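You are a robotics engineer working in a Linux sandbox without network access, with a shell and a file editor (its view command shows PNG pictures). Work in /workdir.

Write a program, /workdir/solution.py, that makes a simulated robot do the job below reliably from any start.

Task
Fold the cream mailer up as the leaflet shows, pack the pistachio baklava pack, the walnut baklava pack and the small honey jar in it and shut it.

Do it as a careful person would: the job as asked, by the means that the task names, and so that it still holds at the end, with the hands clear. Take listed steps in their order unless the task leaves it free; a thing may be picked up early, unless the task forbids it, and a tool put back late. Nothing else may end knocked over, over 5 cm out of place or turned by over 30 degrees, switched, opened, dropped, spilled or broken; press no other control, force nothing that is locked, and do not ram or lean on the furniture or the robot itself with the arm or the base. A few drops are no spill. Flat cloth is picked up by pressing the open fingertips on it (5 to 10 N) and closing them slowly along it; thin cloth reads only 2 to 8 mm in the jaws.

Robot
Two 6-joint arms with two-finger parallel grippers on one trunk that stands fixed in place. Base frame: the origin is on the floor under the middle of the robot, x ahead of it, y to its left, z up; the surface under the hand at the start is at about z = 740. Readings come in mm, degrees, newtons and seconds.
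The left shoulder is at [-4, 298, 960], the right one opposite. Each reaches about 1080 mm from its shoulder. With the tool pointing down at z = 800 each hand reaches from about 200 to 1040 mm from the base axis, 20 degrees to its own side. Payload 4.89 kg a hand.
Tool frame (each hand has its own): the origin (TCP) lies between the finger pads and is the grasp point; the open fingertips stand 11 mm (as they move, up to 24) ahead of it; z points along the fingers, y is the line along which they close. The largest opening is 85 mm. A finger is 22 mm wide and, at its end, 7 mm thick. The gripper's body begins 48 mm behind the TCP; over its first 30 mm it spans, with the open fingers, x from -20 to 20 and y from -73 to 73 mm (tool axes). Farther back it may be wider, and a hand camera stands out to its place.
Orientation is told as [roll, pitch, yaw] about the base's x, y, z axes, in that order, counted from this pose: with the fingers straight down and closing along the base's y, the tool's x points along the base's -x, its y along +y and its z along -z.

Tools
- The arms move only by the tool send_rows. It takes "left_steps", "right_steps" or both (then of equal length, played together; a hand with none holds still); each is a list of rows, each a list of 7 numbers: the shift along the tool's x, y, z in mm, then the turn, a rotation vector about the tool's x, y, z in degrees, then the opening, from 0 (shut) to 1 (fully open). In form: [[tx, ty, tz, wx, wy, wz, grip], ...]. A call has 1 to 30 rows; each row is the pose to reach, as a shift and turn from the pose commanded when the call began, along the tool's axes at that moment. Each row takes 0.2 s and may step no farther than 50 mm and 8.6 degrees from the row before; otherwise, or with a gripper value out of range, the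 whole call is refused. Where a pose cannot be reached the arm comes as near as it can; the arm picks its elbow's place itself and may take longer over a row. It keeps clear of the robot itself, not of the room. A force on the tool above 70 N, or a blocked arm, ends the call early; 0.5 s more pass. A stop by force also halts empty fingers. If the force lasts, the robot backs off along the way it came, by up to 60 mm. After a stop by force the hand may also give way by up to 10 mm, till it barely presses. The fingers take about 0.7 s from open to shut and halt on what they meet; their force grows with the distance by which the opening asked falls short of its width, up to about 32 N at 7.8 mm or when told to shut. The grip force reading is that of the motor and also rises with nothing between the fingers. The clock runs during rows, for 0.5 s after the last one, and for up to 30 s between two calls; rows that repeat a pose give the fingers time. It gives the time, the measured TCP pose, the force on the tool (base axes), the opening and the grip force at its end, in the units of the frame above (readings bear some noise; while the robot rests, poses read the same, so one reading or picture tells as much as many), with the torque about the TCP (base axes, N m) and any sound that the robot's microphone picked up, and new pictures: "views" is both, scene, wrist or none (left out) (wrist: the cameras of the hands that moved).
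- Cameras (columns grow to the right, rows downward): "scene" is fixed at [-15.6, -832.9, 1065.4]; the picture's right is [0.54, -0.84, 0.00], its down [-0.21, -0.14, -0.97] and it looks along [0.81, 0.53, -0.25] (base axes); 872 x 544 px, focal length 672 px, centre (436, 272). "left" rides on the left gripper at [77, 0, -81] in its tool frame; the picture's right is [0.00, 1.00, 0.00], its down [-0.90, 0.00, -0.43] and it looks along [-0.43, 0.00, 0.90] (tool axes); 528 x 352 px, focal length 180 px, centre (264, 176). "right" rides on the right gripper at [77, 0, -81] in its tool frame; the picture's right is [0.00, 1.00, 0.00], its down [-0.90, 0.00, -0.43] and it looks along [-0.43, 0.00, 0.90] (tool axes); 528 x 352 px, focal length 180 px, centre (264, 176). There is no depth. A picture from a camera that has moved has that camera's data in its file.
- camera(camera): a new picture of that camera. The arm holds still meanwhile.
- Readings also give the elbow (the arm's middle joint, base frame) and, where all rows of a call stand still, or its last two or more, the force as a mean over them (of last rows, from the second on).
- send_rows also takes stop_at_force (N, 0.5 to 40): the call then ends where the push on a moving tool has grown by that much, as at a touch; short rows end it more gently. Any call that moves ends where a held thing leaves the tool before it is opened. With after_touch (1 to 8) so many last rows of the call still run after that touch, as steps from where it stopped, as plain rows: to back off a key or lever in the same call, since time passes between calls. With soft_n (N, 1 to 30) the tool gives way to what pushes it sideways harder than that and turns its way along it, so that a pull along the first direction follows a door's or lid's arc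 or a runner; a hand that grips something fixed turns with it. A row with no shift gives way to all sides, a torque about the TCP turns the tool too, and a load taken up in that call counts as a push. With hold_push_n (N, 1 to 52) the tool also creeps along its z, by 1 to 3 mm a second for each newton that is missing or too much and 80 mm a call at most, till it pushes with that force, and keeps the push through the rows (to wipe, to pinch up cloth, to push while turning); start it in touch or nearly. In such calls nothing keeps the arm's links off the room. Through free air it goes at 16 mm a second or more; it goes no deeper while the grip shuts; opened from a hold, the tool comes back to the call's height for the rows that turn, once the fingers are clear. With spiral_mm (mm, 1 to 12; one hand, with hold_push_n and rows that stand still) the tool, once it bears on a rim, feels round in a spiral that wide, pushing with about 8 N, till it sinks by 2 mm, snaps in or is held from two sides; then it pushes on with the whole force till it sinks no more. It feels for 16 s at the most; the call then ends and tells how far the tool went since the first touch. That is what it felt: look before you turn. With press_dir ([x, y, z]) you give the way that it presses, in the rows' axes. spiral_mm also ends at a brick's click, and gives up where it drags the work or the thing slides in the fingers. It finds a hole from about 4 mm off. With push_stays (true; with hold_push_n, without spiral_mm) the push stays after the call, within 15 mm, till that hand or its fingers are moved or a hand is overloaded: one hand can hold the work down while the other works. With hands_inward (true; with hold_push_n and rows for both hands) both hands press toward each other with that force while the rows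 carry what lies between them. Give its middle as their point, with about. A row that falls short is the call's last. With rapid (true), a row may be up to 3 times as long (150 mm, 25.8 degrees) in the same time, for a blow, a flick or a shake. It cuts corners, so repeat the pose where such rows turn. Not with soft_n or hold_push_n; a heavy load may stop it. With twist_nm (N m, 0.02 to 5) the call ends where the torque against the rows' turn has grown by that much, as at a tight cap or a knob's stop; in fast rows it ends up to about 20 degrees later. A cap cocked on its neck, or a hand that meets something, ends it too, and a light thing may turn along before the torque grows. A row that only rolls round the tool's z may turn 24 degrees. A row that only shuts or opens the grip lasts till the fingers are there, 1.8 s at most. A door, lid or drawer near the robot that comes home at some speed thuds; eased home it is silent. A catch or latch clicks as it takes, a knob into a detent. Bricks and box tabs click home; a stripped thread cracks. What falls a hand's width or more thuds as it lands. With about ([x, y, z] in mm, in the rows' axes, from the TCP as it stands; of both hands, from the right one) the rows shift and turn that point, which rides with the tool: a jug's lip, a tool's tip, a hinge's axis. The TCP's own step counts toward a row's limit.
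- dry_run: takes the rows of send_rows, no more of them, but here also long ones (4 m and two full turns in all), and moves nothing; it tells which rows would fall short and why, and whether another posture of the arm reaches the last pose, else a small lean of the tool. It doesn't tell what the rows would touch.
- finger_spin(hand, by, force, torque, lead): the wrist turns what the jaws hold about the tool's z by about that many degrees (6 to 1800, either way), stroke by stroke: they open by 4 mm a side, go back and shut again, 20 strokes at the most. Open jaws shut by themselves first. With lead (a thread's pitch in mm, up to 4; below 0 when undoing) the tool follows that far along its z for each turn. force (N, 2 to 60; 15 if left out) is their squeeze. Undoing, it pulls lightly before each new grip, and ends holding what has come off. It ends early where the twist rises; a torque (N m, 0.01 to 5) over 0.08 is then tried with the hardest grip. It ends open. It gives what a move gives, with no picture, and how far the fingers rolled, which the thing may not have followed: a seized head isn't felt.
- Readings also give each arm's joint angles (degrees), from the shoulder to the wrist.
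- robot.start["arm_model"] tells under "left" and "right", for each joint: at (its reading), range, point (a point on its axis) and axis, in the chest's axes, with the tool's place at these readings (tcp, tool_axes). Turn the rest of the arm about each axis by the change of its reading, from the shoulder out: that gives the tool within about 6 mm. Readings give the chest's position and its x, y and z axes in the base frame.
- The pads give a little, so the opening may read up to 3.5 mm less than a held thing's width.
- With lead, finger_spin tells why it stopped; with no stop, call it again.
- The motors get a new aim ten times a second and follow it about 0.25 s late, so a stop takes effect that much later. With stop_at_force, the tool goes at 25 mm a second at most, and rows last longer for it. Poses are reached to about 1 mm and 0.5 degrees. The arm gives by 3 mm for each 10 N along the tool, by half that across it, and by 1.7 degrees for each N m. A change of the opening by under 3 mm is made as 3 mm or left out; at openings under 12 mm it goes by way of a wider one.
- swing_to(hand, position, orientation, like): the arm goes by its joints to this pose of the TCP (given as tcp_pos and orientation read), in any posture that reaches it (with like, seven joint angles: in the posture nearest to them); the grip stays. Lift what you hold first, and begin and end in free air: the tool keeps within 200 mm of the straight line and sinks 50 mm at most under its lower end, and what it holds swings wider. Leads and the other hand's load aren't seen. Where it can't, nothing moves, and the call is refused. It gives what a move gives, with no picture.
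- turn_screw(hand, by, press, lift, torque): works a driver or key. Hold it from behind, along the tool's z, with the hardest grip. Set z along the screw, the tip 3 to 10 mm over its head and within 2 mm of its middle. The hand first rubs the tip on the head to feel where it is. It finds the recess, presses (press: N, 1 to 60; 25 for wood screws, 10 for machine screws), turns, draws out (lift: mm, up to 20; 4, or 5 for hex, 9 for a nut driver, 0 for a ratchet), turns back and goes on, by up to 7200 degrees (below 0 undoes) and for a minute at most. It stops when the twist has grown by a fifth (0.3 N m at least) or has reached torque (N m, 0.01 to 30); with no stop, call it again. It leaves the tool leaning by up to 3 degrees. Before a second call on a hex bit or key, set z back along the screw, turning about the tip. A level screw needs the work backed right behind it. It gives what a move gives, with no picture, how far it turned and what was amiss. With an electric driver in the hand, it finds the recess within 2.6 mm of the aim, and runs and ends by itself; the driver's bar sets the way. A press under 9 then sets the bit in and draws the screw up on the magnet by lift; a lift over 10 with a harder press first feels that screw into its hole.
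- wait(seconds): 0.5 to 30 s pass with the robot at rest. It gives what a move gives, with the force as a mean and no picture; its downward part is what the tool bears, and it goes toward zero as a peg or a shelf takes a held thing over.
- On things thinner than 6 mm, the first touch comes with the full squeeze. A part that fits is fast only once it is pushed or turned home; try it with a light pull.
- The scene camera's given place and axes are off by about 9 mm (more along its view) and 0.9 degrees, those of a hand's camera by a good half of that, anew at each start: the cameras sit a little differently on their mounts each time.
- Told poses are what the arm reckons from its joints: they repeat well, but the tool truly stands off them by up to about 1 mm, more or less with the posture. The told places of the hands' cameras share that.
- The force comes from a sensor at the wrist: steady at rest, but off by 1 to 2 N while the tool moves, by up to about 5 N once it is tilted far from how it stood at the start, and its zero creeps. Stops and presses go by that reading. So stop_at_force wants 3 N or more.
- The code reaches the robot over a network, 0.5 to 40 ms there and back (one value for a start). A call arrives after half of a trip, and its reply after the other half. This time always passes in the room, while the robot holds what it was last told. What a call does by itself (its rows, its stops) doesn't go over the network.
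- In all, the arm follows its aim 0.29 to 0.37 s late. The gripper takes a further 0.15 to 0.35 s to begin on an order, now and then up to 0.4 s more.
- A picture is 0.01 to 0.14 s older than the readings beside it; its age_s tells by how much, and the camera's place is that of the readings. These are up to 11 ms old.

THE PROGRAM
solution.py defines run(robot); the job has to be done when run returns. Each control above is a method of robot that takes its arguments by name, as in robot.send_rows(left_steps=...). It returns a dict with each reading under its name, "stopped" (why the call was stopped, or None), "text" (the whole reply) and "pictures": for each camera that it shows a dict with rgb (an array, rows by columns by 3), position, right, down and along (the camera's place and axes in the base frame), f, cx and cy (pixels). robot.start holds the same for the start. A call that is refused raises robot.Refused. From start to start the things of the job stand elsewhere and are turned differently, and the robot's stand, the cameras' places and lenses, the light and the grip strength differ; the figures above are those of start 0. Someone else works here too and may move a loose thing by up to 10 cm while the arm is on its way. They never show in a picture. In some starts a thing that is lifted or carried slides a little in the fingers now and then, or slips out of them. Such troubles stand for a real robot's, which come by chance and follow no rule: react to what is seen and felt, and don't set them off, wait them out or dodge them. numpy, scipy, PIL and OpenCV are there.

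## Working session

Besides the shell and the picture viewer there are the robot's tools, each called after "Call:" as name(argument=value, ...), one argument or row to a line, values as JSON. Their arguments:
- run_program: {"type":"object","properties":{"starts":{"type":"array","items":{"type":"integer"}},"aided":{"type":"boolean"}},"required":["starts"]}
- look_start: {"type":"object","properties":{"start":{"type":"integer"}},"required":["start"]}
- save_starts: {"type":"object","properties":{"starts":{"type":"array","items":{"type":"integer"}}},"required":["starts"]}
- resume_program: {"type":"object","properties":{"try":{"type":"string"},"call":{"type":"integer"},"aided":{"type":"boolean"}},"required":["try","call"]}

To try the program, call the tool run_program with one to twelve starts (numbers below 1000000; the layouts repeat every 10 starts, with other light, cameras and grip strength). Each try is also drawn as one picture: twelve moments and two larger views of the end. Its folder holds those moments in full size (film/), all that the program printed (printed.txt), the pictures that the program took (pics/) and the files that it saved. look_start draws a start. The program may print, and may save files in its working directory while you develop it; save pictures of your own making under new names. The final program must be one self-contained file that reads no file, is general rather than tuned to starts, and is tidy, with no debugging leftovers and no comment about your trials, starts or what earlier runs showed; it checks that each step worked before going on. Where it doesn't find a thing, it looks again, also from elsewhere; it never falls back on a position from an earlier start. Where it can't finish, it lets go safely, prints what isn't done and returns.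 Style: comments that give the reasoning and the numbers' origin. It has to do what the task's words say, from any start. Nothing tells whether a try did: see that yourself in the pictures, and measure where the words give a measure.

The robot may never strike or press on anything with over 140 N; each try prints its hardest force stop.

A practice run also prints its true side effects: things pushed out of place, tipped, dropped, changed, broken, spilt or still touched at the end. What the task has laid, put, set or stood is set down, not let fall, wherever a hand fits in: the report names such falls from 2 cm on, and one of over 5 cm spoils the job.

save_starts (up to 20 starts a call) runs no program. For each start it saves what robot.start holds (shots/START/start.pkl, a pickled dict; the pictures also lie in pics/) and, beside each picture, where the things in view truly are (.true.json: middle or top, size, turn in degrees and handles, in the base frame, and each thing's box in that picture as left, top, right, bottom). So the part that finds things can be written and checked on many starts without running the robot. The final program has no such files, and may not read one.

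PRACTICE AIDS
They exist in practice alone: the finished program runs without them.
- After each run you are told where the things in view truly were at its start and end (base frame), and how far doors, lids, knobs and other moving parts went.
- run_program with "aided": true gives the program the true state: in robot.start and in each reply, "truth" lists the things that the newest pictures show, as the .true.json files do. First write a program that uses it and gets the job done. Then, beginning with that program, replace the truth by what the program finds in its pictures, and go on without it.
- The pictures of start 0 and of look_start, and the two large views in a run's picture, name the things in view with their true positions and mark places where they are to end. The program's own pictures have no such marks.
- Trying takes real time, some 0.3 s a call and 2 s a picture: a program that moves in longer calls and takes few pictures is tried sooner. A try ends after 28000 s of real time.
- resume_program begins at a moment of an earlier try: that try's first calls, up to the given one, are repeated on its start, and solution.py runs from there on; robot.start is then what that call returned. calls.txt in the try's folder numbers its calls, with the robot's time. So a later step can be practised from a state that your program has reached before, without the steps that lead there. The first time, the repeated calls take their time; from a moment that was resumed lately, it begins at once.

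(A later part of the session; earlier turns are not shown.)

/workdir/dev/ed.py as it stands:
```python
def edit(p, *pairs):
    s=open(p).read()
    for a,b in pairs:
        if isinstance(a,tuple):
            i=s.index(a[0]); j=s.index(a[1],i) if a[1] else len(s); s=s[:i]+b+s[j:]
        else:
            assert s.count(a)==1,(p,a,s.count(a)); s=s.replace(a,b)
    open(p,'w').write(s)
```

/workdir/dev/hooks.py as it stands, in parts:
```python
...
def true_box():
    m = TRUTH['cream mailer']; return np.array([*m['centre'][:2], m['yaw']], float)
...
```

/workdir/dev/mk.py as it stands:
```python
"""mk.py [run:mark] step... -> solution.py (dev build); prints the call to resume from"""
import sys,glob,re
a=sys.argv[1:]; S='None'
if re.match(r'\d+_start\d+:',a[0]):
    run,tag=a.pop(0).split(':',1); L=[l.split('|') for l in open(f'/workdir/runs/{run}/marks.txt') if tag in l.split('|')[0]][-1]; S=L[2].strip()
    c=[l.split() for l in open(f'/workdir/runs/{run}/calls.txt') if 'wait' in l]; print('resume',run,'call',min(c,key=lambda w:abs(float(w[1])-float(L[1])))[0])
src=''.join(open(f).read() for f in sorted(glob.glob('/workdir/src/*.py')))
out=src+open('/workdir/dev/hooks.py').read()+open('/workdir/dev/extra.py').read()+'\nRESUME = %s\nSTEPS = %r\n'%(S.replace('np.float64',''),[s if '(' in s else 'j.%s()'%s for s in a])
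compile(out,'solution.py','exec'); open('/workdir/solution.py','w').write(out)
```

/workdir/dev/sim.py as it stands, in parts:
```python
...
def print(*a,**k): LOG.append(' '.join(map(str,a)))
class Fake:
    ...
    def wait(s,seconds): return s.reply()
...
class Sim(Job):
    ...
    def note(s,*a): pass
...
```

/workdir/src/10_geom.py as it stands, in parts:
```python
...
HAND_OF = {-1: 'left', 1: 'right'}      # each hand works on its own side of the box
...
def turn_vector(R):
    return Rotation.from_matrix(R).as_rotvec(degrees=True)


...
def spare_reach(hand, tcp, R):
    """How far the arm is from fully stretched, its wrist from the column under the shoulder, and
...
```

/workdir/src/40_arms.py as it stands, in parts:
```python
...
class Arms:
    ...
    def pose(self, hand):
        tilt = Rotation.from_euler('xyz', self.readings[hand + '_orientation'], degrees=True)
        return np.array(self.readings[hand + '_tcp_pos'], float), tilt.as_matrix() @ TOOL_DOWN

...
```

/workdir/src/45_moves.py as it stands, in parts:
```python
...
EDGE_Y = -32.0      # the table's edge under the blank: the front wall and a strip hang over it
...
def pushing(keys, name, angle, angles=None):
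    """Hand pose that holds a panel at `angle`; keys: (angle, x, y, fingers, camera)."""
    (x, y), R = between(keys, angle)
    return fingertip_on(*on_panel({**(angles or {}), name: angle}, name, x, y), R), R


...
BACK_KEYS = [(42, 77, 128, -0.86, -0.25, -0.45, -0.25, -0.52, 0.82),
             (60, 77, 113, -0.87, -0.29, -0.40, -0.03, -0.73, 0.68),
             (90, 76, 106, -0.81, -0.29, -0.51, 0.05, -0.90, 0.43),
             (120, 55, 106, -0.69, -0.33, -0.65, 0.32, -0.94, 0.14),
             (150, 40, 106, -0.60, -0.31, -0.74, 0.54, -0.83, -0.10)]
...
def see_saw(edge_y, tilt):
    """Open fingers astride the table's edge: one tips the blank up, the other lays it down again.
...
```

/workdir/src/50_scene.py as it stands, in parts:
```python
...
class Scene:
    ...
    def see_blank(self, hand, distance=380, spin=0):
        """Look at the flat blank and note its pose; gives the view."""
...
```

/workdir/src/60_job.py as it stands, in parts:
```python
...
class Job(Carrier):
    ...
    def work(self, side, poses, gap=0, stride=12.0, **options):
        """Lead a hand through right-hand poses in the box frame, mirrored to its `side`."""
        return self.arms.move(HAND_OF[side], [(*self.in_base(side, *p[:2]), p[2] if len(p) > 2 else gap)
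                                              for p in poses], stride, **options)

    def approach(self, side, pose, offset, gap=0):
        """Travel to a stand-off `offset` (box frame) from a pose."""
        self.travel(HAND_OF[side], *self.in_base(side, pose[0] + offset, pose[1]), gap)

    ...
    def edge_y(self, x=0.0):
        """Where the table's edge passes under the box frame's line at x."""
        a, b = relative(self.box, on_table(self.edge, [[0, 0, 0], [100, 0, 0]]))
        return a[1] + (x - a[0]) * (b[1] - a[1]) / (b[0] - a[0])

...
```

```bash
cd /workdir; cat runs/084_start59/log.txt | cut -c1-260
```

```text
== j.survey() 26.6
place (np.float64(45.78559816716222), array([641.7, 311. , -90.3]), 1)
place (14.99489925155616, array([ 701.2,  250.7, -100.3]), 1)
== j.choose_places() 28.5
ready? pistachio baklava pack 66.80557536435124
ready? walnut baklava pack 68.99740348361684
ready? small honey jar 17.626667757892008
ready? pistachio baklava pack 66.80557536435124
ready? walnut baklava pack 68.99740348361684
ready? small honey jar 17.626667757892008
ready? pistachio baklava pack 66.80557536435124
ready? walnut baklava pack 68.99740348361684
ready? small honey jar 17.626667757892008
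ready? pistachio baklava pack 66.80557536435124
ready? walnut baklava pack 68.99740348361684
ready? small honey jar 17.626667757892008
== j.put_things_ready() 30.8
edge [ -82.8 -124.4]
  slide [-122.6   36.7   -7.9] left [-21.5   6.1 -10.7] agreed 0.17 [ 4.  -1.2  9.8] [-1.1 -1.4  0.9]
  slide [-25.8   7.3 -10.7] left [-9.4 -2.6 -4.8] agreed 0.16 [ 3.   3.1 10. ] [-0.7  1.5 -0.4]
  slide [-11.3  -3.1  -4.8] left [-3.9 -2.2 -2. ] agreed 0.17 [ 3.6  4.2 12.3] [-1.2  1.6 -0.1]
  slide [-4.7 -2.7 -2. ] left [-3.1 -1.2 -1.2] agreed 0.16 [ 3.6  4.  12. ] [-0.9  1.  -0.2]
  slide [-3.7 -1.4 -1.2] left [-1.4 -1.  -0.6] agreed 0.15 [ 3.9  4.1 12.6] [-1.3  1.  -0.2]
  slide [-1.7 -1.2 -0.6] left [-0.8 -0.3 -0.4] agreed 0.16 [ 3.5  3.7 10.8] [-1.1  0.7 -0.4]
   ! stopped in row 3 (left hand): the held thing left the tool; the commanded pose is now the measured one
edge [ 0.7 -3.9]
held L -7.2 5.2 26.0 R 3.9 -0.7 1.3 | [-13.  -6.   7.] 13 front=1 beR=9 back=10 wR=3
  peak L -6.0 -3.1 28.7 R 0.9 8.8 40.3 | [-13. -32.   2.]  front=0 beR=98 back=46 wR=96 lid=-3
see 0 r m 0.52 moved [-15. -33.   3.] err [ 1. -0.  0.] beR-64 beL-18 | beR=47 back=19
edge [40.7 21.7]
  slide [ 37.4 -17.3  -3.6] left [-1.2 -6.4 -0.1] agreed 0.43 [-3.4  0.9 11.8] [-1.4 -0.3 -0.3]
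  slide [-1.4 -7.7 -0.1] left [-2.1 -3.   0.3] agreed 0.41 [ 0.9  5.6 12.8] [-0.6  1.6 -0.6]
  slide [-2.5 -3.6  0.3] left [-0.4 -0.1  0.1] agreed 0.38 [ 3.5  3.2 11. ] [-1.2  1.3 -0.9]
   ! stopped in row 3 (left hand): the held thing left the tool; the commanded pose is now the measured one
see 1 l m 0.56 moved [ 2. -4. -1.] err [ 1. -1. -0.] beR-64 beL-16 | 
edge [0.5 6.3]
  slide [4.1 1.9 1.1] left [ 0.5 -1.   0.7] agreed 0.63 [ 3.2  2.2 10. ] [-1.3  1.4 -1.9]
  slide [ 0.6 -1.2  0.7] left [-0.1  0.6  0.1] agreed 0.62 [ 3.4  2.2 11.1] [-0.9  1.4 -0.1]
   ! stopped in row 3 (left hand): the held thing left the tool; the commanded pose is now the measured one
see 2 l m 0.57 moved [ 0.  0. -0.] err [ 0. -1. -0.] beR-64 beL-13 | 
edge [-0.5  0.1]
held L -2.7 5.2 25.7 R 2.7 0.3 -0.3 | [-1. -2.  0.]  back=42 wR=83 lid=0
  peak L -12.5 -12.0 27.3 R 10.9 17.7 14.6 | [  5. -32. -17.] 6 back=94
see 3 r m 0.47 moved [  6. -32. -16.] err [ 2. -1.  0.] wR-76 beR-63 beL-17 | back=48
edge [-12.6  76.5]
  slide [38.4  8.8 16.5] left [5.4 0.4 5. ] agreed 0.26 [ 3.6  2.7 10.3] [-0.7  0.7 -0.6]
  slide [6.5 0.5 5. ] left [4.6 0.2 2.8] agreed 0.30 [ 2.3  3.  11.2] [-1.4 -0.4 -0.8]
  slide [5.5 0.2 2.8] left [6.3 0.8 2. ] agreed 0.46 [2.5 2.6 9.7] [-0.4 -0.5 -0.2]
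  slide [7.6 0.9 2. ] left [3.8 0.2 1.7] agreed 0.52 [ 3.   3.2 10.1] [-0.6 -0.4 -0.4]
  slide [4.6 0.3 1.7] left [0.7 0.  0.4] agreed 0.53 [ 2.9  4.5 11.4] [-0.9 -0.7  0. ]
   ! stopped in row 3 (left hand): the held thing left the tool; the commanded pose is now the measured one
see 4 l m 0.54 moved [-0.  1.  0.] err [-0. -0. -0.] back+5 lid-7 wR-76 beL-15 | back=44
edge [-0.1  0.4]
held L -1.1 5.9 28.6 R 1.9 -0.2 1.9 | [0. 1. 0.]  
  peak L -13.3 -12.0 26.5 R 11.4 17.4 14.7 | [  6. -30. -18.] 8 beR=45 back=94
see 5 r m 0.47 moved [  8. -31. -17.] err [ 1. -2.  1.] wR-75 beR-62 beL-17 | back=48
TROUBLE j.fold_up() the back wall does not stand
```

View /workdir/runs/084_start59/film.png

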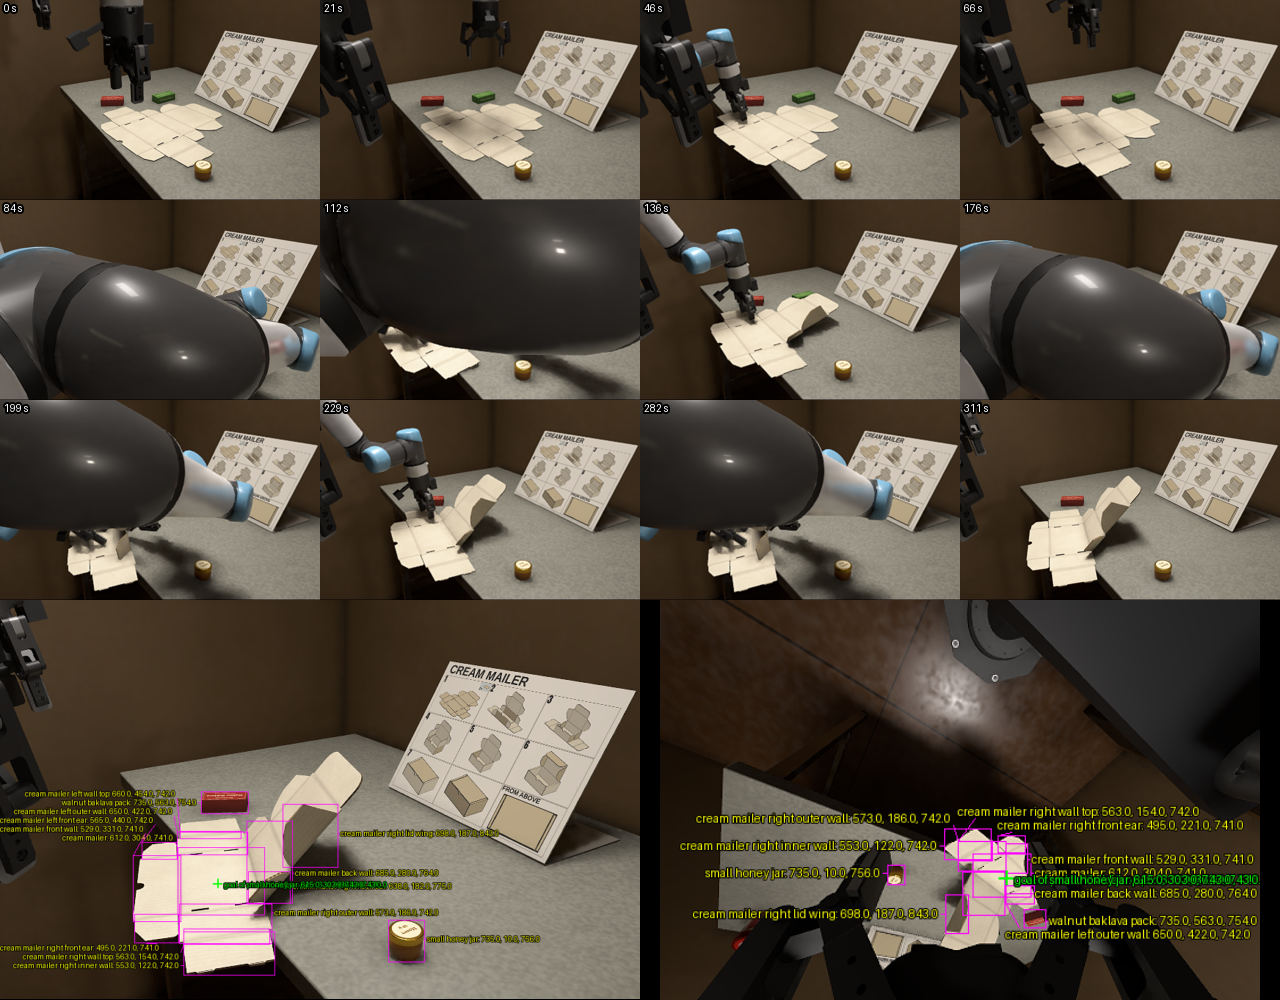

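```bash
cd /workdir && for f in runs/0[5-8]*/log.txt; do h=$(grep -m1 '^held L' $f); if [ -n "$h" ]; then e=$(grep -B1 -m1 '^held L' $f | head -1); p=$(grep -m1 '^place' $f | sed 's/.*array//'); echo "$(basename $(dirname $f)) $p $e | $h" | cut -c1-200; fi; done; grep -n "" runs/084_start59/calls.txt | sed -n 40,62p | cut -c1-200
```

```text
055_start21 ([ 627.3, -283.1, -134.9]), 1) (23.78274755620555, np.float64(13.987644403722644)) edge [-0.3  0.8] | held L -3.3 0.8 26.9 R 3.1 0.0 1.5 | [ 0. -2.  0.] 12 back=15 lid=5 wR=24
057_start21 ([ 627.6, -282.7, -134.9]), 1) (23.460011419428497, np.float64(14.074583655970923)) edge [-1.2  1.2] | held L -5.2 0.7 26.7 R 3.6 0.2 0.7 | [-1. -3.  0.] 13 back=15 lid=5 wR=24
057_start22 ([692.6, 134.8, -89.8]), 1) (60.2114121143901, np.float64(5.352117304997376)) edge [3.9 0.9] | held L -3.7 3.1 27.2 R 1.6 -1.6 -1.0 | [-2. -4.  0.] 10 back=20 wR=22 lid=5
057_start24 ([ 631. , -278.8, -134.8]), 1) (23.402427594348183, np.float64(2.103828508836605)) edge [-1.6  0.2] | held L -4.7 0.9 26.0 R 4.3 -2.7 5.3 | [ 0. -5.  0.] 11 wR=23 back=18 lid=5
057_start25 ([ 637.6, -271.6, -134.8]), 1) (22.384573296411077, np.float64(27.691718503726356)) edge [-2.8  0.7] | held L -2.0 1.8 26.7 R 3.1 -1.0 2.7 | [ 1. -4. -1.] 12 wR=24 back=16 lid=6
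057_start27 ([643.7, 199.6, -90.1]), -1) (np.float64(70.51006661359796), np.float64(30.671637211505686)) edge [0.3 0.4] | held L -2.3 -0.0 0.6 R 4.9 -1.8 26.6 | [ 0. -3.  0.] 12 back=15 lid=6 wL=23
057_start29 ([642.8, 251.6, -90. ]), -1) (np.float64(58.38342043932679), np.float64(14.336552752596976)) edge [ 2.5 -0.2] | held L -2.4 0.5 -0.9 R 3.8 0.7 27.0 | [ 1. -3.  0.] 12 back=18 lid=5 wL=22
058_start23 ([ 624.5, -283.6, -135. ]), 1) (24.54509593710077, np.float64(16.57337560377301)) edge [-1.4  1.1] | held L -4.5 0.9 26.7 R 2.9 -2.9 2.6 | [ 0. -3.  0.] 13 back=15 lid=6 wR=24
058_start28 ([ 623. , -287.1, -135.4]), 1) (22.005196130580885, np.float64(35.60320366616252)) edge [-0.7  1.5] | held L -3.4 -1.5 25.6 R 0.2 -1.9 0.4 | [ 0. -2.  1.] 10 back=21 lid=5 wR=21
058_start29 ([642.9, 251.5, -90. ]), -1) (np.float64(58.49880642643137), np.float64(13.239296597422218)) edge [ 1.1 -0.9] | held L -1.8 0.8 -1.2 R 3.4 0.6 27.1 | [ 1. -7.  0.] 12 back=16 lid=6 wL=23
058_start33 ([ 625.7, -284.4, -134.9]), 1) (24.115462682567, np.float64(18.745104905825716)) edge [-1.9  1. ] | held L -3.8 0.4 26.2 R 0.7 0.4 1.0 | [-1. -3.  0.] 10 back=19 lid=6 wR=22
058_start36 ([694.4, 166.7, -89.6]), -1) (51.933105093875724, np.float64(14.205444141407284)) edge [0.9 3. ] | held L -0.3 -0.5 -0.6 R 6.7 0.6 25.7 | [-1. -2. -1.] 10 back=20 lid=5 wL=21
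061_start29 ([642.8, 251.4, -90. ]), -1) (np.float64(58.335805119847564), np.float64(11.186041951817655)) edge [ 1.2 -1.3] | held L -2.0 0.2 -1.2 R 4.1 0.9 27.8 | [ 1. -5.  0.] 11 back=18 lid=6 wL=23
061_start30 ([ 627. , -284. , -134.9]), 1) (23.34631091954884, np.float64(35.86616985648813)) edge [-0.6  0.9] | held L -3.4 2.0 25.9 R 1.6 -0.4 -4.7 | [-1. -3.  0.] 9 back=22 lid=5 wR=20
061_start31 ([ 628.2, -283.6, -134.8]), 1) (23.006185837710404, np.float64(12.766825232168122)) edge [-2.3  1.4] | held L -2.0 -0.8 25.7 R -0.5 3.2 0.2 | [ 0. -2.  0.] 9 back=22 lid=5 wR=20
063_start32 ([693.4, 135.7, -89.5]), -1) (59.828157857174915, np.float64(5.979499135596346)) edge [1.5 0. ] | held L -3.8 6.0 -2.9 R 8.9 2.5 27.2 | [-1. -3. -1.] 12 back=16 lid=5 wL=23
063_start34 ([ 624.8, -286.6, -134.7]), 1) (24.408200253770133, np.float64(1.348231330895064)) edge [-3.3  0.3] | held L -2.6 1.7 25.1 R 2.9 -0.8 2.5 | [ 1. -4. -1.] 8 wR=20 back=24 lid=6
063_start35 ([ 637.6, -272.8, -134.8]), 1) (21.581231150417807, np.float64(27.0781640614488)) edge [-3.  -0.1] | held L -1.9 1.2 27.0 R -0.5 2.3 -2.3 | [ 0. -5.  0.] 12 wR=23 back=16 lid=6
063_start37 ([642.7, 199. , -89.9]), -1) (np.float64(69.37880285015355), np.float64(27.831906612506305)) edge [ 1.1 -0.3] | held L -0.6 -0.8 -0.8 R 2.9 0.8 27.7 | [-1. -3.  0.] 13 back=15 lid=6 wL=23
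063_start38 ([ 629.1, -280.8, -134.7]), 1) (24.41605173860671, np.float64(32.607703870259456)) edge [-3.   0.3] | held L -4.0 3.7 24.7 R 2.8 1.2 -1.1 | [ 0. -3. -1.] 8 back=26 lid=5 wR=19
063_start39 ([643.4, 252.9, -90.1]), -1) (np.float64(59.00987857815677), np.float64(10.963163534666679)) edge [ 0.8 -3.4] | held L -4.2 3.1 0.8 R 7.2 0.0 27.1 | [ 1. -7. -1.] 9 back=22 lid=5 wL=21
064_start37  edge [-0.3 -1.3] | held L -0.1 0.4 -1.1 R 3.2 2.6 28.0 | [0. 1. 0.]  beR=-12
067_start42 ([694.4, 135.5, -89.5]), -1) edge [3.  1.7] | held L -2.4 0.9 -3.1 R 9.8 0.3 26.5 | [-1. -1. -1.] 12 back=18 lid=5 wL=23
077_start31  edge [-0.5  0.4] | held L 0.6 -0.0 28.4 R -0.8 3.0 0.2 | [ 0. -1.  0.]  beL=-27
082_start45 ([ 629. , -280.2, -134.4]), 1) edge [-2.1  0.1] | held L -4.1 -0.4 26.1 R 0.7 -0.1 -1.5 | [ 0. -3.  0.] 10 wR=20 back=21 lid=6
082_start46 ([693.4, 158.8, -90.1]), -1) edge [-0.5  0.4] | held L -1.3 0.4 0.4 R 1.3 -1.7 25.8 | [ 0. -2.  0.] 9 back=22 lid=5 wL=20
082_start50 ([ 627.5, -283.6, -135.1]), 1) edge [-1.8  0.8] | held L -2.8 1.0 26.1 R 1.1 -1.0 -0.4 | [ 0. -3.  1.] 11 back=20 lid=5 wR=21
082_start52 ([692.1, 137.8, -90.3]), 1) edge [0.  0.1] | held L -2.7 0.8 27.5 R -0.7 0.8 -1.6 | [ 1. -8.  1.] 12 back=14 wR=25 lid=5
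082_start53 ([ 625.8, -284.5, -134.8]), 1) edge [-3.5  0. ] | held L -1.9 -2.9 25.9 R 4.0 0.5 0.6 | [ 0. -4. -1.] 8 back=24 lid=6 wR=20
084_start50 ([ 627.6, -283.7, -135.1]), 1) edge [-2.1  1.2] | held L -3.5 1.7 26.1 R 1.9 -0.6 -0.3 | [ 0. -3.  0.] 9 back=22 lid=5 wR=21
084_start52 ([691.6, 138.3, -90.4]), 1) edge [-0.1 -1.4] | held L -2.7 1.4 25.4 R -0.8 0.6 -1.8 | [ 1. -5.  1.] 13 back=13 wR=24 lid=5
084_start54 ([ 624.5, -285.7, -134.9]), 1) edge [-3.6 -0.2] | held L -3.1 1.0 24.8 R 4.8 2.9 1.5 | [ 1. -4.  0.] 7 wR=20 back=25 lid=6
084_start56 ([693.4, 158.7, -90.2]), -1) edge [0.7 0.6] | held L -1.5 0.5 -1.6 R 5.1 -1.4 26.7 | [ 0. -4.  0.] 12 back=16 lid=6 wL=22
084_start59 ([641.7, 311. , -90.3]), 1) edge [ 0.7 -3.9] | held L -7.2 5.2 26.0 R 3.9 -0.7 1.3 | [-13.  -6.   7.] 13 front=1 beR=9 back=10 wR=3
40:40 76.5 s send_rows
41:41 79.6 s send_rows
42:42 82.3 s send_rows
43:43 84.4 s send_rows
44:44 84.4 s camera
45:45 91.2 s send_rows
46:46 94.7 s send_rows
47:47 105.2 s wait
48:48 105.3 s camera
49:49 108.6 s send_rows
50:50 111.6 s send_rows
51:51 113.9 s send_rows
52:52 120.8 s send_rows
53:53 120.8 s camera
54:54 125.6 s send_rows
55:55 128.0 s send_rows
56:56 129.3 s send_rows
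57:57 131.4 s send_rows
58:58 134.1 s send_rows
59:59 134.1 s camera
60:60 136.2 s send_rows
61:61 136.3 s camera
62:62 138.3 s send_rows
```

```bash
cd /workdir && cat dev/extra.py dev/fake_mark.py; cat runs/084_start59/marks.txt | cut -c1-100; sed -n 28,44p runs/084_start59/calls.txt; ls runs/084_start59 runs/084_start59/pics runs/084_start59/film
```

```text
def keep(self, hand, v, fit, doubted):
    tb = true_box() if TRUTH else None
    KEEP.append(dict(camera=hand, picture=v.picture, hands={h: (*self.arms.pose(h), self.arms.gap(h)) for h in HANDS}, fix=self.arms.fix[hand], box=self.box.copy(), angles=dict(self.angles), tbox=tb, tang=true_angles(False), seen=list(true_angles()), edge=self.edge, things={n: TRUTH.get(n) for n in THINGS}, doubted=doubted, spreads=self.spreads(doubted), fit=tuple(fit)))
    def off(a, b): d = a - b; d[2] = wrap(d[2]); d[:2] = d[:2] @ turn(Z, b[2])[:2, :2]; return d
    T = true_angles()
    print('see', len(KEEP) - 1, hand[0], 'm %.2f' % fit.match, 'moved', off(fit.pose, self.box).round(), *(['err', off(fit.pose, tb).round(), ' '.join('%s%+.0f' % (short(n), fit.angles[n] - T[n]) for n in self.spreads(doubted) if n in T and abs(fit.angles[n] - T[n]) > 5), '|', changed()] if TRUTH else [' '.join('%s=%.0f' % (short(n), fit.angles[n]) for n in self.spreads(doubted) if abs(fit.angles[n] - self.angles[n]) > 3)]))
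Job.keep = keep
Job.mark = mark
def grab(self, hand, v, **more):
    KEEP.append(dict(camera=hand, picture=v.picture, hands={h: (*self.arms.pose(h), self.arms.gap(h)) for h in HANDS}, fix=self.arms.fix[hand], box=self.box.copy(), edge=self.edge, side=self.side, angles=dict(self.angles), tbox=true_box() if TRUTH else None, things={n: TRUTH.get(n) for n in THINGS}, **more))
def held(self, hand, name, tcp, R):
    if not self.arms.grips(hand): return print('  lost', name)
    v = self.arms.view(hand); load = self.arms.load[hand]; grab(self, hand, v, held=name, load=load)
    if name in SEEN:
        p, Q = self.arms.pose(hand); mid = (load.min(0) + load.max(0)) / 2; t = TRUTH[name]
        print('  held', len(KEEP) - 1, 'off (tool)', (np.array(t['centre']) - p) @ Q - mid, 'tilt', t.get('tilt'))
Job.held = held
def inside(self, name, v, seen):
    grab(self, HAND_OF[self.side], v, inside=name)
    t = TRUTH.get(name)
    print('  inside', len(KEEP) - 1, name[:4], None if seen is None else ('%.2f' % seen[1], relative(self.box, on_table(seen[0], 0 * Z))[:2]), 'true', relative(true_box(), t['centre']) if t else '')
Job.inside = inside
def slow_roll(j, side, box=None, every=3):
    if box: j.box = np.array(box)
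    h = HAND_OF[side]; a = j.arms; a.opening[h] = 85
    rows = a.steps(h, [(*j.in_base(side, *p[:2]), p[2]) for p in SIDE_LIFT + SIDE_OVER + SIDE_DOWN + SIDE_PINCH], 8)
    for i in [24] + list(range(24 + every, len(rows) + every, every)):
        part = rows[:i] if i == 24 else rows[i - every:i]
        a.play({h: part}); a.view(h); p, R, g = part[-1]
        j.note('row %d tip %s want %.0f gap %.1f' % (i, relative(j.box, p + tip_ahead(g) * R[:, 2]) - [side * g / 2, 0, 0], g, a.gap(h)), h)
def show(j):
    for c in ('left','right','scene'): j.arms.view(c)
    print('TRUE', true_box(), ' '.join('%s=%.1f' % (short(k), a) for k, a in true_angles(False).items()))
def rest_of_roll(j, side=1):
    h = HAND_OF[side]; p, R = j.arms.pose(h)
    print('gap', j.arms.gap(h), 'tcp in true box', relative(true_box(), p), 'nominal', SIDE_PINCH[-1][0], 'yaw', turn_vector(R @ j.in_base(side, *SIDE_PINCH[-1][:2], true_box())[1].T))
    tcp, R, gap = jaws(75, 30, 8, 13, 20)
    j.work(side, [(tcp, R)], gap, rest=2); j.note('opened'); show(j)
    above = STRIP_PRESS[0] + 10 * Z, STRIP_PRESS[1]
    j.work(side, [(tcp - 85 * R[:, 2], R, gap)], stride=20); show(j)
    j.work(side, [above, STRIP_PRESS], stride=20); show(j)
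    j.arms.press(h, 24, 11); j.note('pressed'); show(j); print('tip', relative(true_box(), j.arms.pose(h)[0]), STRIP_PRESS[0])
    j.leave(side, [0, 0, 40]); show(j)
def rock(j, side, dx, dy, n, N=24):
    h = HAND_OF[side]; tcp, R = j.arms.aim[h]; B = turn(Z, j.box[2])
    way = [(tcp + B @ [dx * s, dy * s, 0], R) for s in (1, 1, -1, -1) * n + (0,)]
    j.arms.move(h, way, rest=3, hold_push_n=N, press_dir=(R.T @ -Z).tolist(), push_stays=True)
    j.note('rocked %s %s' % (dx, dy)); show(j); print(relative(true_box(), j.arms.pose(h)[0]))
def chain(j, tag, side=1):
    j.arms.view('scene'); j.arms.view(HAND_OF[-side]); j.arms.view(HAND_OF[side]); T = true_angles(False); o, t, i = (T[n, side] for n in ('outer', 'top', 'inner')); r = np.radians(np.cumsum([o, t, i])); L = np.array([60.9, 6.9, 59])
    print(tag, 'o %.1f t %.1f i %.1f back %.1f foot x %.2f z %.2f' % (o, t, i, T['back'], 93.3 + L @ np.cos(r), 1.5 + L @ np.sin(r)), 'F', j.arms.force(HAND_OF[side]) @ turn(Z, j.box[2]), 'gap %.1f' % j.arms.gap(HAND_OF[side]), relative(j.box, j.arms.pose(HAND_OF[side])[0]))
def repinch(j, side=1, drags=(2, 4, 6)):
    h = HAND_OF[side]; j.leave(side, [0, 0, 20]); chain(j, 'left')
    tcp, R, gap = jaws(75, 30, 8, 13, 20)
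    j.work(side, [(tcp - 85 * R[:, 2], R, gap)], stride=20, rest=2); j.work(side, [(tcp, R, gap)], stride=10); chain(j, 'astride')
    j.work(side, SIDE_PINCH, stride=3, rest=4); chain(j, 'pinched')
    for d in drags:
        j.work(side, [jaws(89, 0, 8, 13 - d, 20)], rest=2); chain(j, 'drag %d' % d)
    j.work(side, [jaws(75, 30, 8, 13 - d, 20)], rest=2); chain(j, 'opened')
    above = STRIP_PRESS[0] + 10 * Z, STRIP_PRESS[1]
    j.work(side, [(tcp - 85 * R[:, 2], R, gap), above, STRIP_PRESS], stride=20); chain(j, 'over')
    j.arms.press(h, 24, 11); chain(j, 'pressed'); j.leave(side, [0, 0, 40]); chain(j, 'end')
def wall_help(j, side=1):
    chain(j, 'start'); j.release(); chain(j, 'released')
    way = [pushing(BACK_KEYS, 'back', a) for a in (58, 70, 80, 84, 88, 92, 96)]
    j.approach(-side, way[0], [90, 30, 60])
    j.work(-side, way[:2])
    for p in way[2:]:
        j.work(-side, [p], rest=2); chain(j, 'wall')
def repinch2(j, side=1, z=20, drags=(6, 10, 14, 18, 22), dx=0):
    h = HAND_OF[side]; j.leave(side, [0, 0, 20])
    tcp, R, gap = jaws(75, 30, 8, z, 20)
    j.work(side, [(tcp - 85 * R[:, 2], R, gap)], stride=20, rest=2); j.work(side, [(tcp, R, gap)], stride=10); chain(j, 'astride')
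    j.work(side, [jaws(80 + dx, 14, 8, z, 20), jaws(90 + dx, 0, 8, z, 20)], stride=3, rest=4); chain(j, 'pinched')
    for d in drags:
        j.work(side, [jaws(90 + dx, 0, 8, z - d, 20)], stride=2, rest=2); chain(j, 'drag %d' % d)
def deaf(j):
    seat = j.seat_tabs
    def quiet(side):
        c = j.arms.clicks; seat(side); j.arms.clicks = c
    j.seat_tabs = quiet
def tell(j):
    j.arms.view('scene'); print('TRUE', true_box(), ' '.join('%s=%.1f' % (short(k), a) for k, a in true_angles(False).items()), [(n[:4], relative(true_box(), TRUTH[n]['centre']), wrap(TRUTH[n]['yaw'] - true_box()[2] - 90, 180)) for n in THINGS if n in TRUTH])
def after_drag(j, side=-1):
    h = HAND_OF[side]; a = j.arms
    def st(tag): chain(j, '%s t=%.1f' % (tag, a.readings['t']), side); print('    true tcp', relative(true_box(), a.pose(h)[0]), 'box err', apart(true_box(), j.box))
    print(a.robot.start['text'])
    st('dragged'); print(a.grip(h, ASTRIDE_SIDE[2])['text']); st('opened')
    j.work(side, [OVER_SIDE, (STRIP_PRESS[0] + 10 * Z, STRIP_PRESS[1]), STRIP_PRESS], stride=20); st('over')
    print(a.press(h, 24, 11)['text']); st('pressed'); j.leave(side, [0, 0, 40]); st('left')
def slow_right(j, side, name):
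    a = j.arms; h = HAND_OF[side]; way = [pushing(WALL_KEYS[name], name, x) for x in (58, 70, 80, 88, 95)]
    away = [90, 30, 60] if name == 'back' else [0, -15, 50]
    j.approach(side, way[0], away); j.note('approached')
    rows = a.steps(h, [(*j.in_base(side, *p), 0) for p in way], 12); print(len(rows), 'rows')
    for r in rows:
        a.play({h: [r]}); j.note('  row %s holder %s' % (relative(j.box, r[0]), relative(j.box, a.pose(OTHER[h])[0])))
"""fake_mark.py run like_run:tag call "{overrides}" : adds a mark to an unaided run, from its pictures"""
exec(open('/workdir/dev/load.py').read())
run,like,call=sys.argv[1:4]; like,tag=like.split(':')
L=open(f'/workdir/runs/{like}/marks.txt').readlines()
S0=eval(L[0].split('|')[2]); S=eval([l for l in L if tag in l.split('|')[0]][-1].split('|')[2])
F=sorted(glob.glob(f'/workdir/runs/{run}/pics/*.png')); F=[f for f in F if '000_' not in f]
for hand in HANDS:
    V=[run_view(f) for f in F if hand in f][:3]
    P=[fit_blank(v,np.array(S0['box']))[0] for v in V]
    fix,pose,mis=calibrate(V,P); print(hand,fix,pose,mis); S['fix'][hand]=fix.round(2).tolist()
S.update(eval(sys.argv[4]))
t=[l.split()[1] for l in open(f'/workdir/runs/{run}/calls.txt') if l.split()[0]==call][0]
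open(f'/workdir/runs/{run}/marks.txt','a').write('c%s|%s|%r\n'%(call,t,S))
j.survey()|28.5|{'box': [743.85, 280.49, -82.41], 'angles': {}, 'edge': [609.52, 281.29, -90.31], 's
j.choose_places()|30.8|{'box': [743.85, 280.49, -82.41], 'angles': {}, 'edge': [609.52, 281.29, -90.
j.put_things_ready()|34.2|{'box': [743.85, 280.49, -82.41], 'angles': {}, 'edge': [609.52, 281.29, -
28 56.1 s send_rows
29 56.1 s camera
30 58.9 s send_rows
31 59.0 s camera
32 61.8 s send_rows
33 61.8 s camera
34 62.9 s send_rows
35 63.8 s send_rows
36 66.4 s send_rows
37 66.4 s camera
38 70.4 s send_rows
39 73.3 s send_rows
40 76.5 s send_rows
41 79.6 s send_rows
42 82.3 s send_rows
43 84.4 s send_rows
44 84.4 s camera
runs/084_start59:
calls.txt
film
film.png
keep.pkl
log.txt
marks.txt
pics
printed.txt
solution.py

runs/084_start59/film:
00_0s.png
01_21s.png
02_46s.png
03_66s.png
04_84s.png
05_112s.png
06_136s.png
07_176s.png
08_199s.png
09_229s.png
10_282s.png
11_311s.png

runs/084_start59/pics:
000_left.json
000_left.png
000_right.json
000_right.png
000_scene.json
000_scene.png
004_right.json
004_right.png
006_right.json
006_right.png
009_right.json
009_right.png
013_left.json
013_left.png
015_left.json
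015_left.png
018_left.json
018_left.png
030_left.json
030_left.png
032_left.json
032_left.png
035_left.json
035_left.png
037_left.json
037_left.png
040_left.json
040_left.png
042_left.json
042_left.png
047_left.json
047_left.png
056_scene.json
056_scene.png
062_scene.json
062_scene.png
069_right.json
069_right.png
076_left.json
076_left.png
079_left.json
079_left.png
081_left.json
081_left.png
085_left.json
085_left.png
093_left.json
093_left.png
095_left.json
095_left.png
099_left.json
099_left.png
108_scene.json
108_scene.png
114_scene.json
114_scene.png
120_right.json
120_right.png
127_left.json
127_left.png
129_left.json
129_left.png
131_left.json
131_left.png
133_left.json
133_left.png
135_left.json
135_left.png
140_left.json
140_left.png
148_scene.json
148_scene.png
153_scene.json
153_scene.png
159_right.json
159_right.png
```

```bash
cd /workdir && cat >> dev/extra.py <<'EOF'
def slow_saw(j):
    side, arms = j.side, j.arms
    j.box = j.folding_place.copy(); j.see_blank('left'); print('box', j.box, 'true', true_box(), 'edge', [j.edge_y(x) - EDGE_Y for x in (-150, 150)])
    edge, under = j.edge_y(), pushing(BACK_KEYS, 'back', 42)
    tilts = np.arange(0, 38, 4)
    j.approach(side, under, [110, 10, 40]); j.note('appr R', 'right')
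    j.approach(-side, see_saw(edge, 0), [0, -10, 25], 85); j.note('appr L', 'right')
    for part in (tilts[:2], tilts[2:4], tilts[4:6], tilts[6:8], tilts[8:]):
        j.work(-side, [see_saw(edge, tilt) for tilt in part], 85, 6, rest=1); j.note('tilt %d' % part[-1], 'right')
    j.arms.wait(1); j.note('waited', 'right')
    j.work(side, [(under[0] + [70, 10, 5], under[1])], rest=1); j.note('near', 'right')
    j.work(side, [(under[0] + [35, 5, 2.5], under[1])], rest=1); j.note('half', 'right')
    j.work(side, [under], rest=1); j.note('under', 'right')
    j.work(-side, [see_saw(edge, tilt - 6) for tilt in tilts[::-1]], 85, 6); j.note('back', 'right')
EOF
python3 dev/mk.py 084_start59:put_things 'slow_saw(j)'
```

```text
resume 084_start59 call 17
```

Call:
resume_program(
  try="084_start59",
  call=37,
  aided=true,
)

```text
start 59: the program ran to its end; ended at 92 s after 27 calls; force stops 0; side effects: gift box is still touched; gift box right back ear is still touched; gift box right dust is still touched; picture: runs/085_start59/film.png
truly, at the start (base frame, mm): cream mailer middle [746.0, 281.0, 741.0], turned -82.0 degrees; pistachio baklava pack middle [931.0, 489.0, 754.0], turned 4.0 degrees; cream mailer inside top [750.0, 281.0, 743.0], turned -82.0 degrees; walnut baklava pack middle [735.0, 563.0, 754.0], turned 151.0 degrees; small honey jar middle [735.0, 10.0, 756.0], turned -177.0 degrees; cream mailer right front ear middle [677.0, 155.0, 741.0], turned to -0.0 degrees (shut 90.0, open 0.0); cream mailer right inner wall middle [772.0, 92.0, 741.0], turned to 0.0 degrees (shut 90.0, open 0.0); cream mailer right wall top middle [767.0, 125.0, 741.0], turned to 0.0 degrees (shut 90.0, open 0.0); cream mailer right outer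 wall middle [763.0, 158.0, 741.0], turned to -0.0 degrees (shut 90.0, open 0.0); cream mailer front wall middle [660.0, 269.0, 741.0], turned to 0.0 degrees (shut 90.0, open 0.0); cream mailer left front ear middle [645.0, 383.0, 741.0], turned to -0.0 degrees (shut 90.0, open 0.0); cream mailer left inner wall middle [719.0, 470.0, 741.0], turned to 0.0 degrees (shut 90.0, open 0.0); cream mailer left wall top middle [724.0, 437.0, 741.0], turned to 0.0 degrees (shut 90.0, open 0.0); cream mailer right back ear middle [846.0, 179.0, 741.0], turned to 0.0 degrees (shut 90.0, open 0.0); cream mailer left outer wall middle [728.0, 404.0, 741.0], turned to -0.0 degrees (shut 90.0, open 0.0); cream mailer back wall middle [832.0, 293.0, 741.0], turned to -0.0 degrees (shut 90.0, open 0.0)
truly, at the end (base frame, mm): cream mailer middle [638.0, 318.0, 749.0], turned -83.0 degrees; pistachio baklava pack middle [931.0, 489.0, 754.0], turned 4.0 degrees; cream mailer inside top [641.0, 318.0, 752.0], turned -83.0 degrees; walnut baklava pack middle [735.0, 563.0, 754.0], turned 151.0 degrees; small honey jar middle [735.0, 10.0, 756.0], turned -177.0 degrees; cream mailer right back ear middle [731.0, 215.0, 782.0], turned to 4.3 degrees (shut 90.0, open 0.0); cream mailer right lid wing middle [809.0, 236.0, 817.0], turned to 5.1 degrees (shut 90.0, open 0.0); cream mailer front wall middle [555.0, 306.0, 726.0], turned to 0.0 degrees (shut 90.0, open 0.0); cream mailer back wall middle [719.0, 329.0, 777.0], turned to 9.4 degrees (shut 90.0, open 0.0); cream mailer left outer wall middle [622.0, 441.0, 745.0], turned to 0.1 degrees (shut 90.0, open 0.0); cream mailer right outer wall middle [653.0, 195.0, 753.0], turned to 0.0 degrees (shut 90.0, open 0.0); cream mailer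 lid middle [796.0, 340.0, 812.0], turned to -0.3 degrees (shut 90.0, open 0.0); cream mailer right wall top middle [657.0, 161.0, 754.0], turned to 0.0 degrees (shut 90.0, open 0.0); cream mailer left front ear middle [541.0, 420.0, 723.0], turned to 0.0 degrees (shut 90.0, open 0.0); cream mailer right front ear middle [570.0, 193.0, 731.0], turned to 0.0 degrees (shut 90.0, open 0.0); cream mailer right inner wall middle [661.0, 128.0, 756.0], turned to 0.0 degrees (shut 90.0, open 0.0)
truly, parts that move: cream mailer right front ear turns from 90 (shut) to 0 (open) degrees: -0 at the start, -0 to -0 on the way, 0 at the end; cream mailer right inner wall turns from 90 (shut) to 0 (open) degrees: 0 at the start, 0 to 0 on the way, 0 at the end; cream mailer right wall top turns from 90 (shut) to 0 (open) degrees: 0 at the start, 0 to 0 on the way, 0 at the end; cream mailer right outer wall turns from 90 (shut) to 0 (open) degrees: -0 at the start, -0 to -0 on the way, 0 at the end; cream mailer front wall turns from 90 (shut) to 0 (open) degrees: 0 at the start, 0 to 0.1 on the way, 0 at the end; cream mailer left front ear turns from 90 (shut) to 0 (open) degrees: -0 at the start, -0 to 0.1 on the way, 0 at the end; cream mailer left inner wall turns from 90 (shut) to 0 (open) degrees: 0 at the start, -0.1 to 0 on the way, -0 at the end; cream mailer left wall top turns from 90 (shut) to 0 (open) degrees: 0 at the start, 0 to 0.1 on the way, 0 at the end
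```

```bash
cd /workdir && cat runs/085_start59/log.txt | cut -c1-260; ls runs/085_start59/pics | grep png
```

```text
box [643.6 310.6 -89.4] true [645. 311. -89.] edge [np.float64(0.3147152162812503), np.float64(-4.19521602744117)]
appr R L -0.1 0.1 0.3 R 2.0 -0.1 1.9 | [0. 1. 0.]  
appr L L -1.7 1.4 -0.1 R 2.3 0.2 1.4 | [0. 1. 0.]  
tilt 4 L -1.6 1.7 1.7 R 2.2 0.1 1.3 | [0. 1. 0.] 1 
tilt 12 L -2.1 1.8 1.6 R 2.0 -0.1 1.2 | [0. 0. 0.] 11 back=-1
tilt 20 L -0.7 1.7 1.1 R 2.1 0.3 1.3 | [ 0. -2.  0.] 17 
tilt 28 L -1.5 0.3 1.2 R 1.9 -0.1 1.0 | [ 0. -2.  0.] 19 
tilt 36 L -1.7 0.3 1.0 R 1.9 -0.2 1.1 | [ 0. -2.  0.] 19 
waited L -1.9 1.8 1.2 R 1.8 -0.3 1.2 | [ 0. -3.  0.] 21 
near L -1.1 1.1 1.2 R 2.2 -0.2 2.0 | [ 0. -3.  0.] 21 
half L -1.4 1.8 1.2 R 2.1 0.1 1.7 | [ 0. -3.  0.] 21 
under L -1.9 0.5 0.5 R 2.7 0.1 1.4 | [-6. -8.  6.] 21 
back L -6.4 2.6 17.3 R 4.2 0.2 1.0 | [-7. -6.  6.] 15 back=9 beR=4 wR=5
== slow_saw(j) 91.0
048_left.png
050_left.png
053_right.png
055_right.png
058_right.png
060_right.png
062_right.png
064_right.png
066_right.png
069_right.png
071_right.png
073_right.png
076_right.png
078_right.png
```

```bash
cd /workdir && python3 - <<'EOF'
exec(open('dev/ed.py').read())
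edit('dev/extra.py',("        j.work(-side, [see_saw(edge, tilt) for tilt in part], 85, 6, rest=1); j.note('tilt %d' % part[-1], 'right')","        r = j.work(-side, [see_saw(edge, tilt) for tilt in part], 85, 6, rest=1); j.note('tilt %d' % part[-1], 'right'); h = HAND_OF[-side]; print('   err', arms.pose(h)[0] - arms.aim[h][0], turn_vector(arms.pose(h)[1] @ arms.aim[h][1].T), arms.readings[h + '_joint angles'], 'spare', spare_reach(h, *arms.aim[h]), 't', r['t'])"))
EOF
python3 dev/mk.py 084_start59:put_things 'slow_saw(j)'; sed -n 1,210p src/10_geom.py
```

```text
resume 084_start59 call 17
"""Fold the cream mailer, pack two baklava packs and a honey jar in it, and shut it.

1. Survey: find the flat blank, true the hand cameras up on its known outline, and find the
   table's edge and the three things.
2. Choose where both arms reach the work, and move those things that would be in the way.
3. Slide the blank's front over the table's edge, where a finger gets under the card. Then follow
   the leaflet while one hand holds the floor down: back and front wall, ears, side walls.
4. Pack the things in the order given, looking at each just before it is gripped.
5. Bend the wings and the tuck in and press the lid home.

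Every step is checked, by fitting a model of the creased card to a picture or by the fingers'
opening and the tabs' clicks, and is done again if it has failed. Units are mm, degrees and N.
"""
import re
from collections import namedtuple
from functools import partial
from itertools import product

import cv2
import numpy as np
from scipy.optimize import least_squares
from scipy.spatial import cKDTree
from scipy.spatial.transform import Rotation

# ---------------------------------------------------------------- geometry (mm, degrees)

X, Y, Z = np.eye(3)
TABLE = 740.0
HANDS = ('left', 'right')
OTHER = {'left': 'right', 'right': 'left'}
HAND_OF = {-1: 'left', 1: 'right'}      # each hand works on its own side of the box
TOOL_DOWN = np.diag([-1.0, 1.0, -1.0])  # tool axes at orientation [0, 0, 0]


class Trouble(Exception):
    """A step cannot be finished."""


def first(items):
    return items[0]


def last(items):
    return items[-1]


def norm(v):
    return float(np.linalg.norm(v))


def apart(a, b):
    """Shift and turn from one pose (x, y, yaw) on the table to another."""
    return np.r_[b[:2] - a[:2], wrap(b[2] - a[2])]


def unit(v):
    return np.asarray(v, float) / norm(v)


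def wrap(angle, period=360):
    return (angle + period / 2) % period - period / 2


def turn(axis, angle):
    return cv2.Rodrigues(unit(axis) * np.radians(angle))[0]


def turn_vector(R):
    return Rotation.from_matrix(R).as_rotvec(degrees=True)


def axes_from(along, camera):
    """Tool axes with the fingers pointing `along` and the camera's side toward `camera`."""
    z = unit(along)
    x = unit(np.asarray(camera, float) - z * (z @ camera))
    return np.column_stack([x, np.cross(z, x), z])


def leaning(direction, angle):
    """Finger direction that is `angle` off straight down, toward a level direction."""
    a = np.radians(angle)
    return unit([direction[0], direction[1], 0]) * np.sin(a) - Z * np.cos(a)


def on_table(pose, points):
    """Base-frame place of points given relative to a pose (x, y, yaw) on the table."""
    return np.asarray(points, float) @ turn(Z, pose[2]).T + [pose[0], pose[1], TABLE]


def relative(pose, points):
    return (np.asarray(points, float) - [pose[0], pose[1], TABLE]) @ turn(Z, pose[2])


def swung(pose, pivot, angle):
    """A pose on the table, turned about an upright line through `pivot`."""
    return np.r_[(pivot + turn(Z, angle) @ (on_table(pose, np.zeros(3)) - pivot))[:2], pose[2] + angle]


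def along_outline(corners, spacing):
    """Points along a closed counter-clockwise outline, and their outward normals."""
    points, normals = [], []
    for a, b in zip(corners, np.roll(corners, -1, axis=0)):
        n = max(1, round(norm(b - a) / spacing))
        d = unit(b - a)
        points += [a + (b - a) * (i + 0.5) / n for i in range(n)]
        normals += [(d[1], -d[0])] * n
    return np.array(points), np.array(normals)


def depth_in(corners, points):
    """How far plane points lie inside a convex counter-clockwise outline (below 0: outside)."""
    sides = np.roll(corners, -1, axis=0) - corners
    inward = sides[:, ::-1] * [-1, 1] / np.linalg.norm(sides, axis=1, keepdims=True)
    return (points[..., :2] @ inward.T - (corners * inward).sum(1)).min(-1)


# ---------------------------------------------------------------- the arms
# Lengths from the arm model: upper arm 425, forearm 392, then offsets of 134 and 100,
# and 242 from the last wrist joint to the TCP.

SHOULDER = {'left': np.array([60.0, 420, 960]), 'right': np.array([60.0, -420, 960])}
WRIST_SIDE = {'left': -134.0, 'right': 134.0}
FULL_STRETCH = 425.0 + 392.0
ARM_RADIUS = 60.0       # with the joints' caps


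def wrist_link(hand, tcp, along):
    """Direction of the 100 mm wrist link, and the forearm's end as seen from the shoulder."""
    wrist = tcp - 242 * along - SHOULDER[hand]
    side = WRIST_SIDE[hand]
    swing = np.arctan2(wrist[1], wrist[0]) - np.arcsin(side / max(140, norm(wrist[:2])))
    across = np.array([-np.sin(swing), np.cos(swing), 0])
    link = unit(np.cross(along, across))
    return link, wrist - side * across - 100 * link


def stretch(hand, tcp, R):
    return norm(wrist_link(hand, tcp, R[:, 2])[1])


def spare_reach(hand, tcp, R):
    """How far the arm is from fully stretched, its wrist from the column under the shoulder, and
    (fourfold) the hand from the forearm.

    The limits are those of the robot's dry_run: the wrist meets that column within 175 mm, a little
    sooner lower down, and a sharply bent hand meets the forearm some 60 mm from its middle line.
    """
    link, end = wrist_link(hand, tcp, R[:, 2])
    spare = min(FULL_STRETCH - 3 - norm(end), norm([*end[:2], max(end[2], 0)]) - 175 + 0.1 * min(end[2], 0))
    if (SHOULDER[hand] + end - tcp) @ R[:, 2] > -170:
        spare = min(spare, 4 * (distance_to_hand(arm_points(hand, tcp, R)[9:13], tcp, R, 85) - 60))
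    return spare


def arm_points(hand, tcp, R):
    """Points on the middle line of the wrist's links and the forearm, with the elbow up."""
    link, end = wrist_link(hand, tcp, R[:, 2])
    span = min(norm(end), FULL_STRETCH)
    toward = (425 ** 2 - 392 ** 2 + span ** 2) / (2 * span)
    up = unit(Z - unit(end) * unit(end)[2])
    elbow = unit(end) * toward + up * np.sqrt(max(425 ** 2 - toward ** 2, 0))
    wrist = tcp - 242 * R[:, 2]
    joints = [wrist - 15 * R[:, 2], wrist - 100 * link, SHOULDER[hand] + end, SHOULDER[hand] + elbow]
    return np.vstack([np.linspace(a, b, n) for a, b, n in zip(joints, joints[1:], (4, 5, 12))])


def spin_of(hand, tcp, R):
    """Angle of the last joint: 0 with the camera toward the arm, stops at 175 either way."""
    back = -wrist_link(hand, tcp, R[:, 2])[0]
    return np.degrees(np.arctan2(np.cross(back, R[:, 0]) @ R[:, 2], back @ R[:, 0]))


def with_spin(hand, tcp, along, spin):
    return axes_from(along, turn(along, spin) @ -wrist_link(hand, tcp, along)[0])


def tip_ahead(gap):
    """Fingertips ahead of the TCP: 11 when open, 24 when shut, on links 57.5 long."""
    return np.sqrt(57.5 ** 2 - (gap / 2 - 5.5) ** 2) - 33.1


CAMERA_MOUNT = np.array([77.0, 0, -81])
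BOX_CORNERS = np.array([(x, y, z) for x in (-1, 1) for y in (-1, 1) for z in (-1, 1)], float)


def gripper_parts(gap):
    """The hand as boxes (middle, axes, half sizes) in the tool frame, from its silhouette."""
    def block(x0, x1, half_y, z0, z1):
        return (np.array([x0 + x1, 0, z0 + z1]) / 2, np.eye(3),
                np.array([(x1 - x0) / 2, half_y, (z1 - z0) / 2]))

    def bar(a, b, half_x, half_y):
        a, b = np.r_[0, a], np.r_[0, b]
        return (a + b) / 2, axes_from(b - a, X), np.array([half_x, half_y, norm(b - a) / 2])

    parts = []
    y, tip = gap / 2, tip_ahead(gap)
    knuckle_y, knuckle_z = 57 + 5.5 * np.sqrt(gap / 85), -65 - 24.5 * gap / 85
    for s in (1, -1):
        parts += [bar((s * (y + 4), tip), (s * (y + 4), tip - 38), 11, 4),              # pad
                  bar((s * (y + 10), tip - 6), (s * (y + 10), tip - 45), 9, 3.5),        # its back
                  bar((s * (y + 3), tip - 43), (s * (y + 30), tip - 53), 13, 6.5),       # links
                  bar((s * (y + 25.5), tip - 51), (s * (knuckle_y + 2), knuckle_z - 4), 13, 6),
                  bar((s * (y + 7.5), tip - 41), (s * 13, -80), 18.5, 6),
                  bar((s * (knuckle_y + 4), knuckle_z), (s * 30, -84), 13, 8)]
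    tilted = turn(Y, -25)
    return parts + [block(-14, 14, 25, -65, -48), block(-15, 15, 42, -100, -62),        # palm
                    block(-36, 36, 36, -250, -100), block(-53, -29, 15, -121, -79),     # wrist, plug
                    (np.array([52.0, 0, -112]), tilted, np.array([22.0, 8, 6])),        # camera's arm
                    (np.array([80.0, 0, -96]), tilted, np.array([14.0, 15, 14]))]       # camera
```

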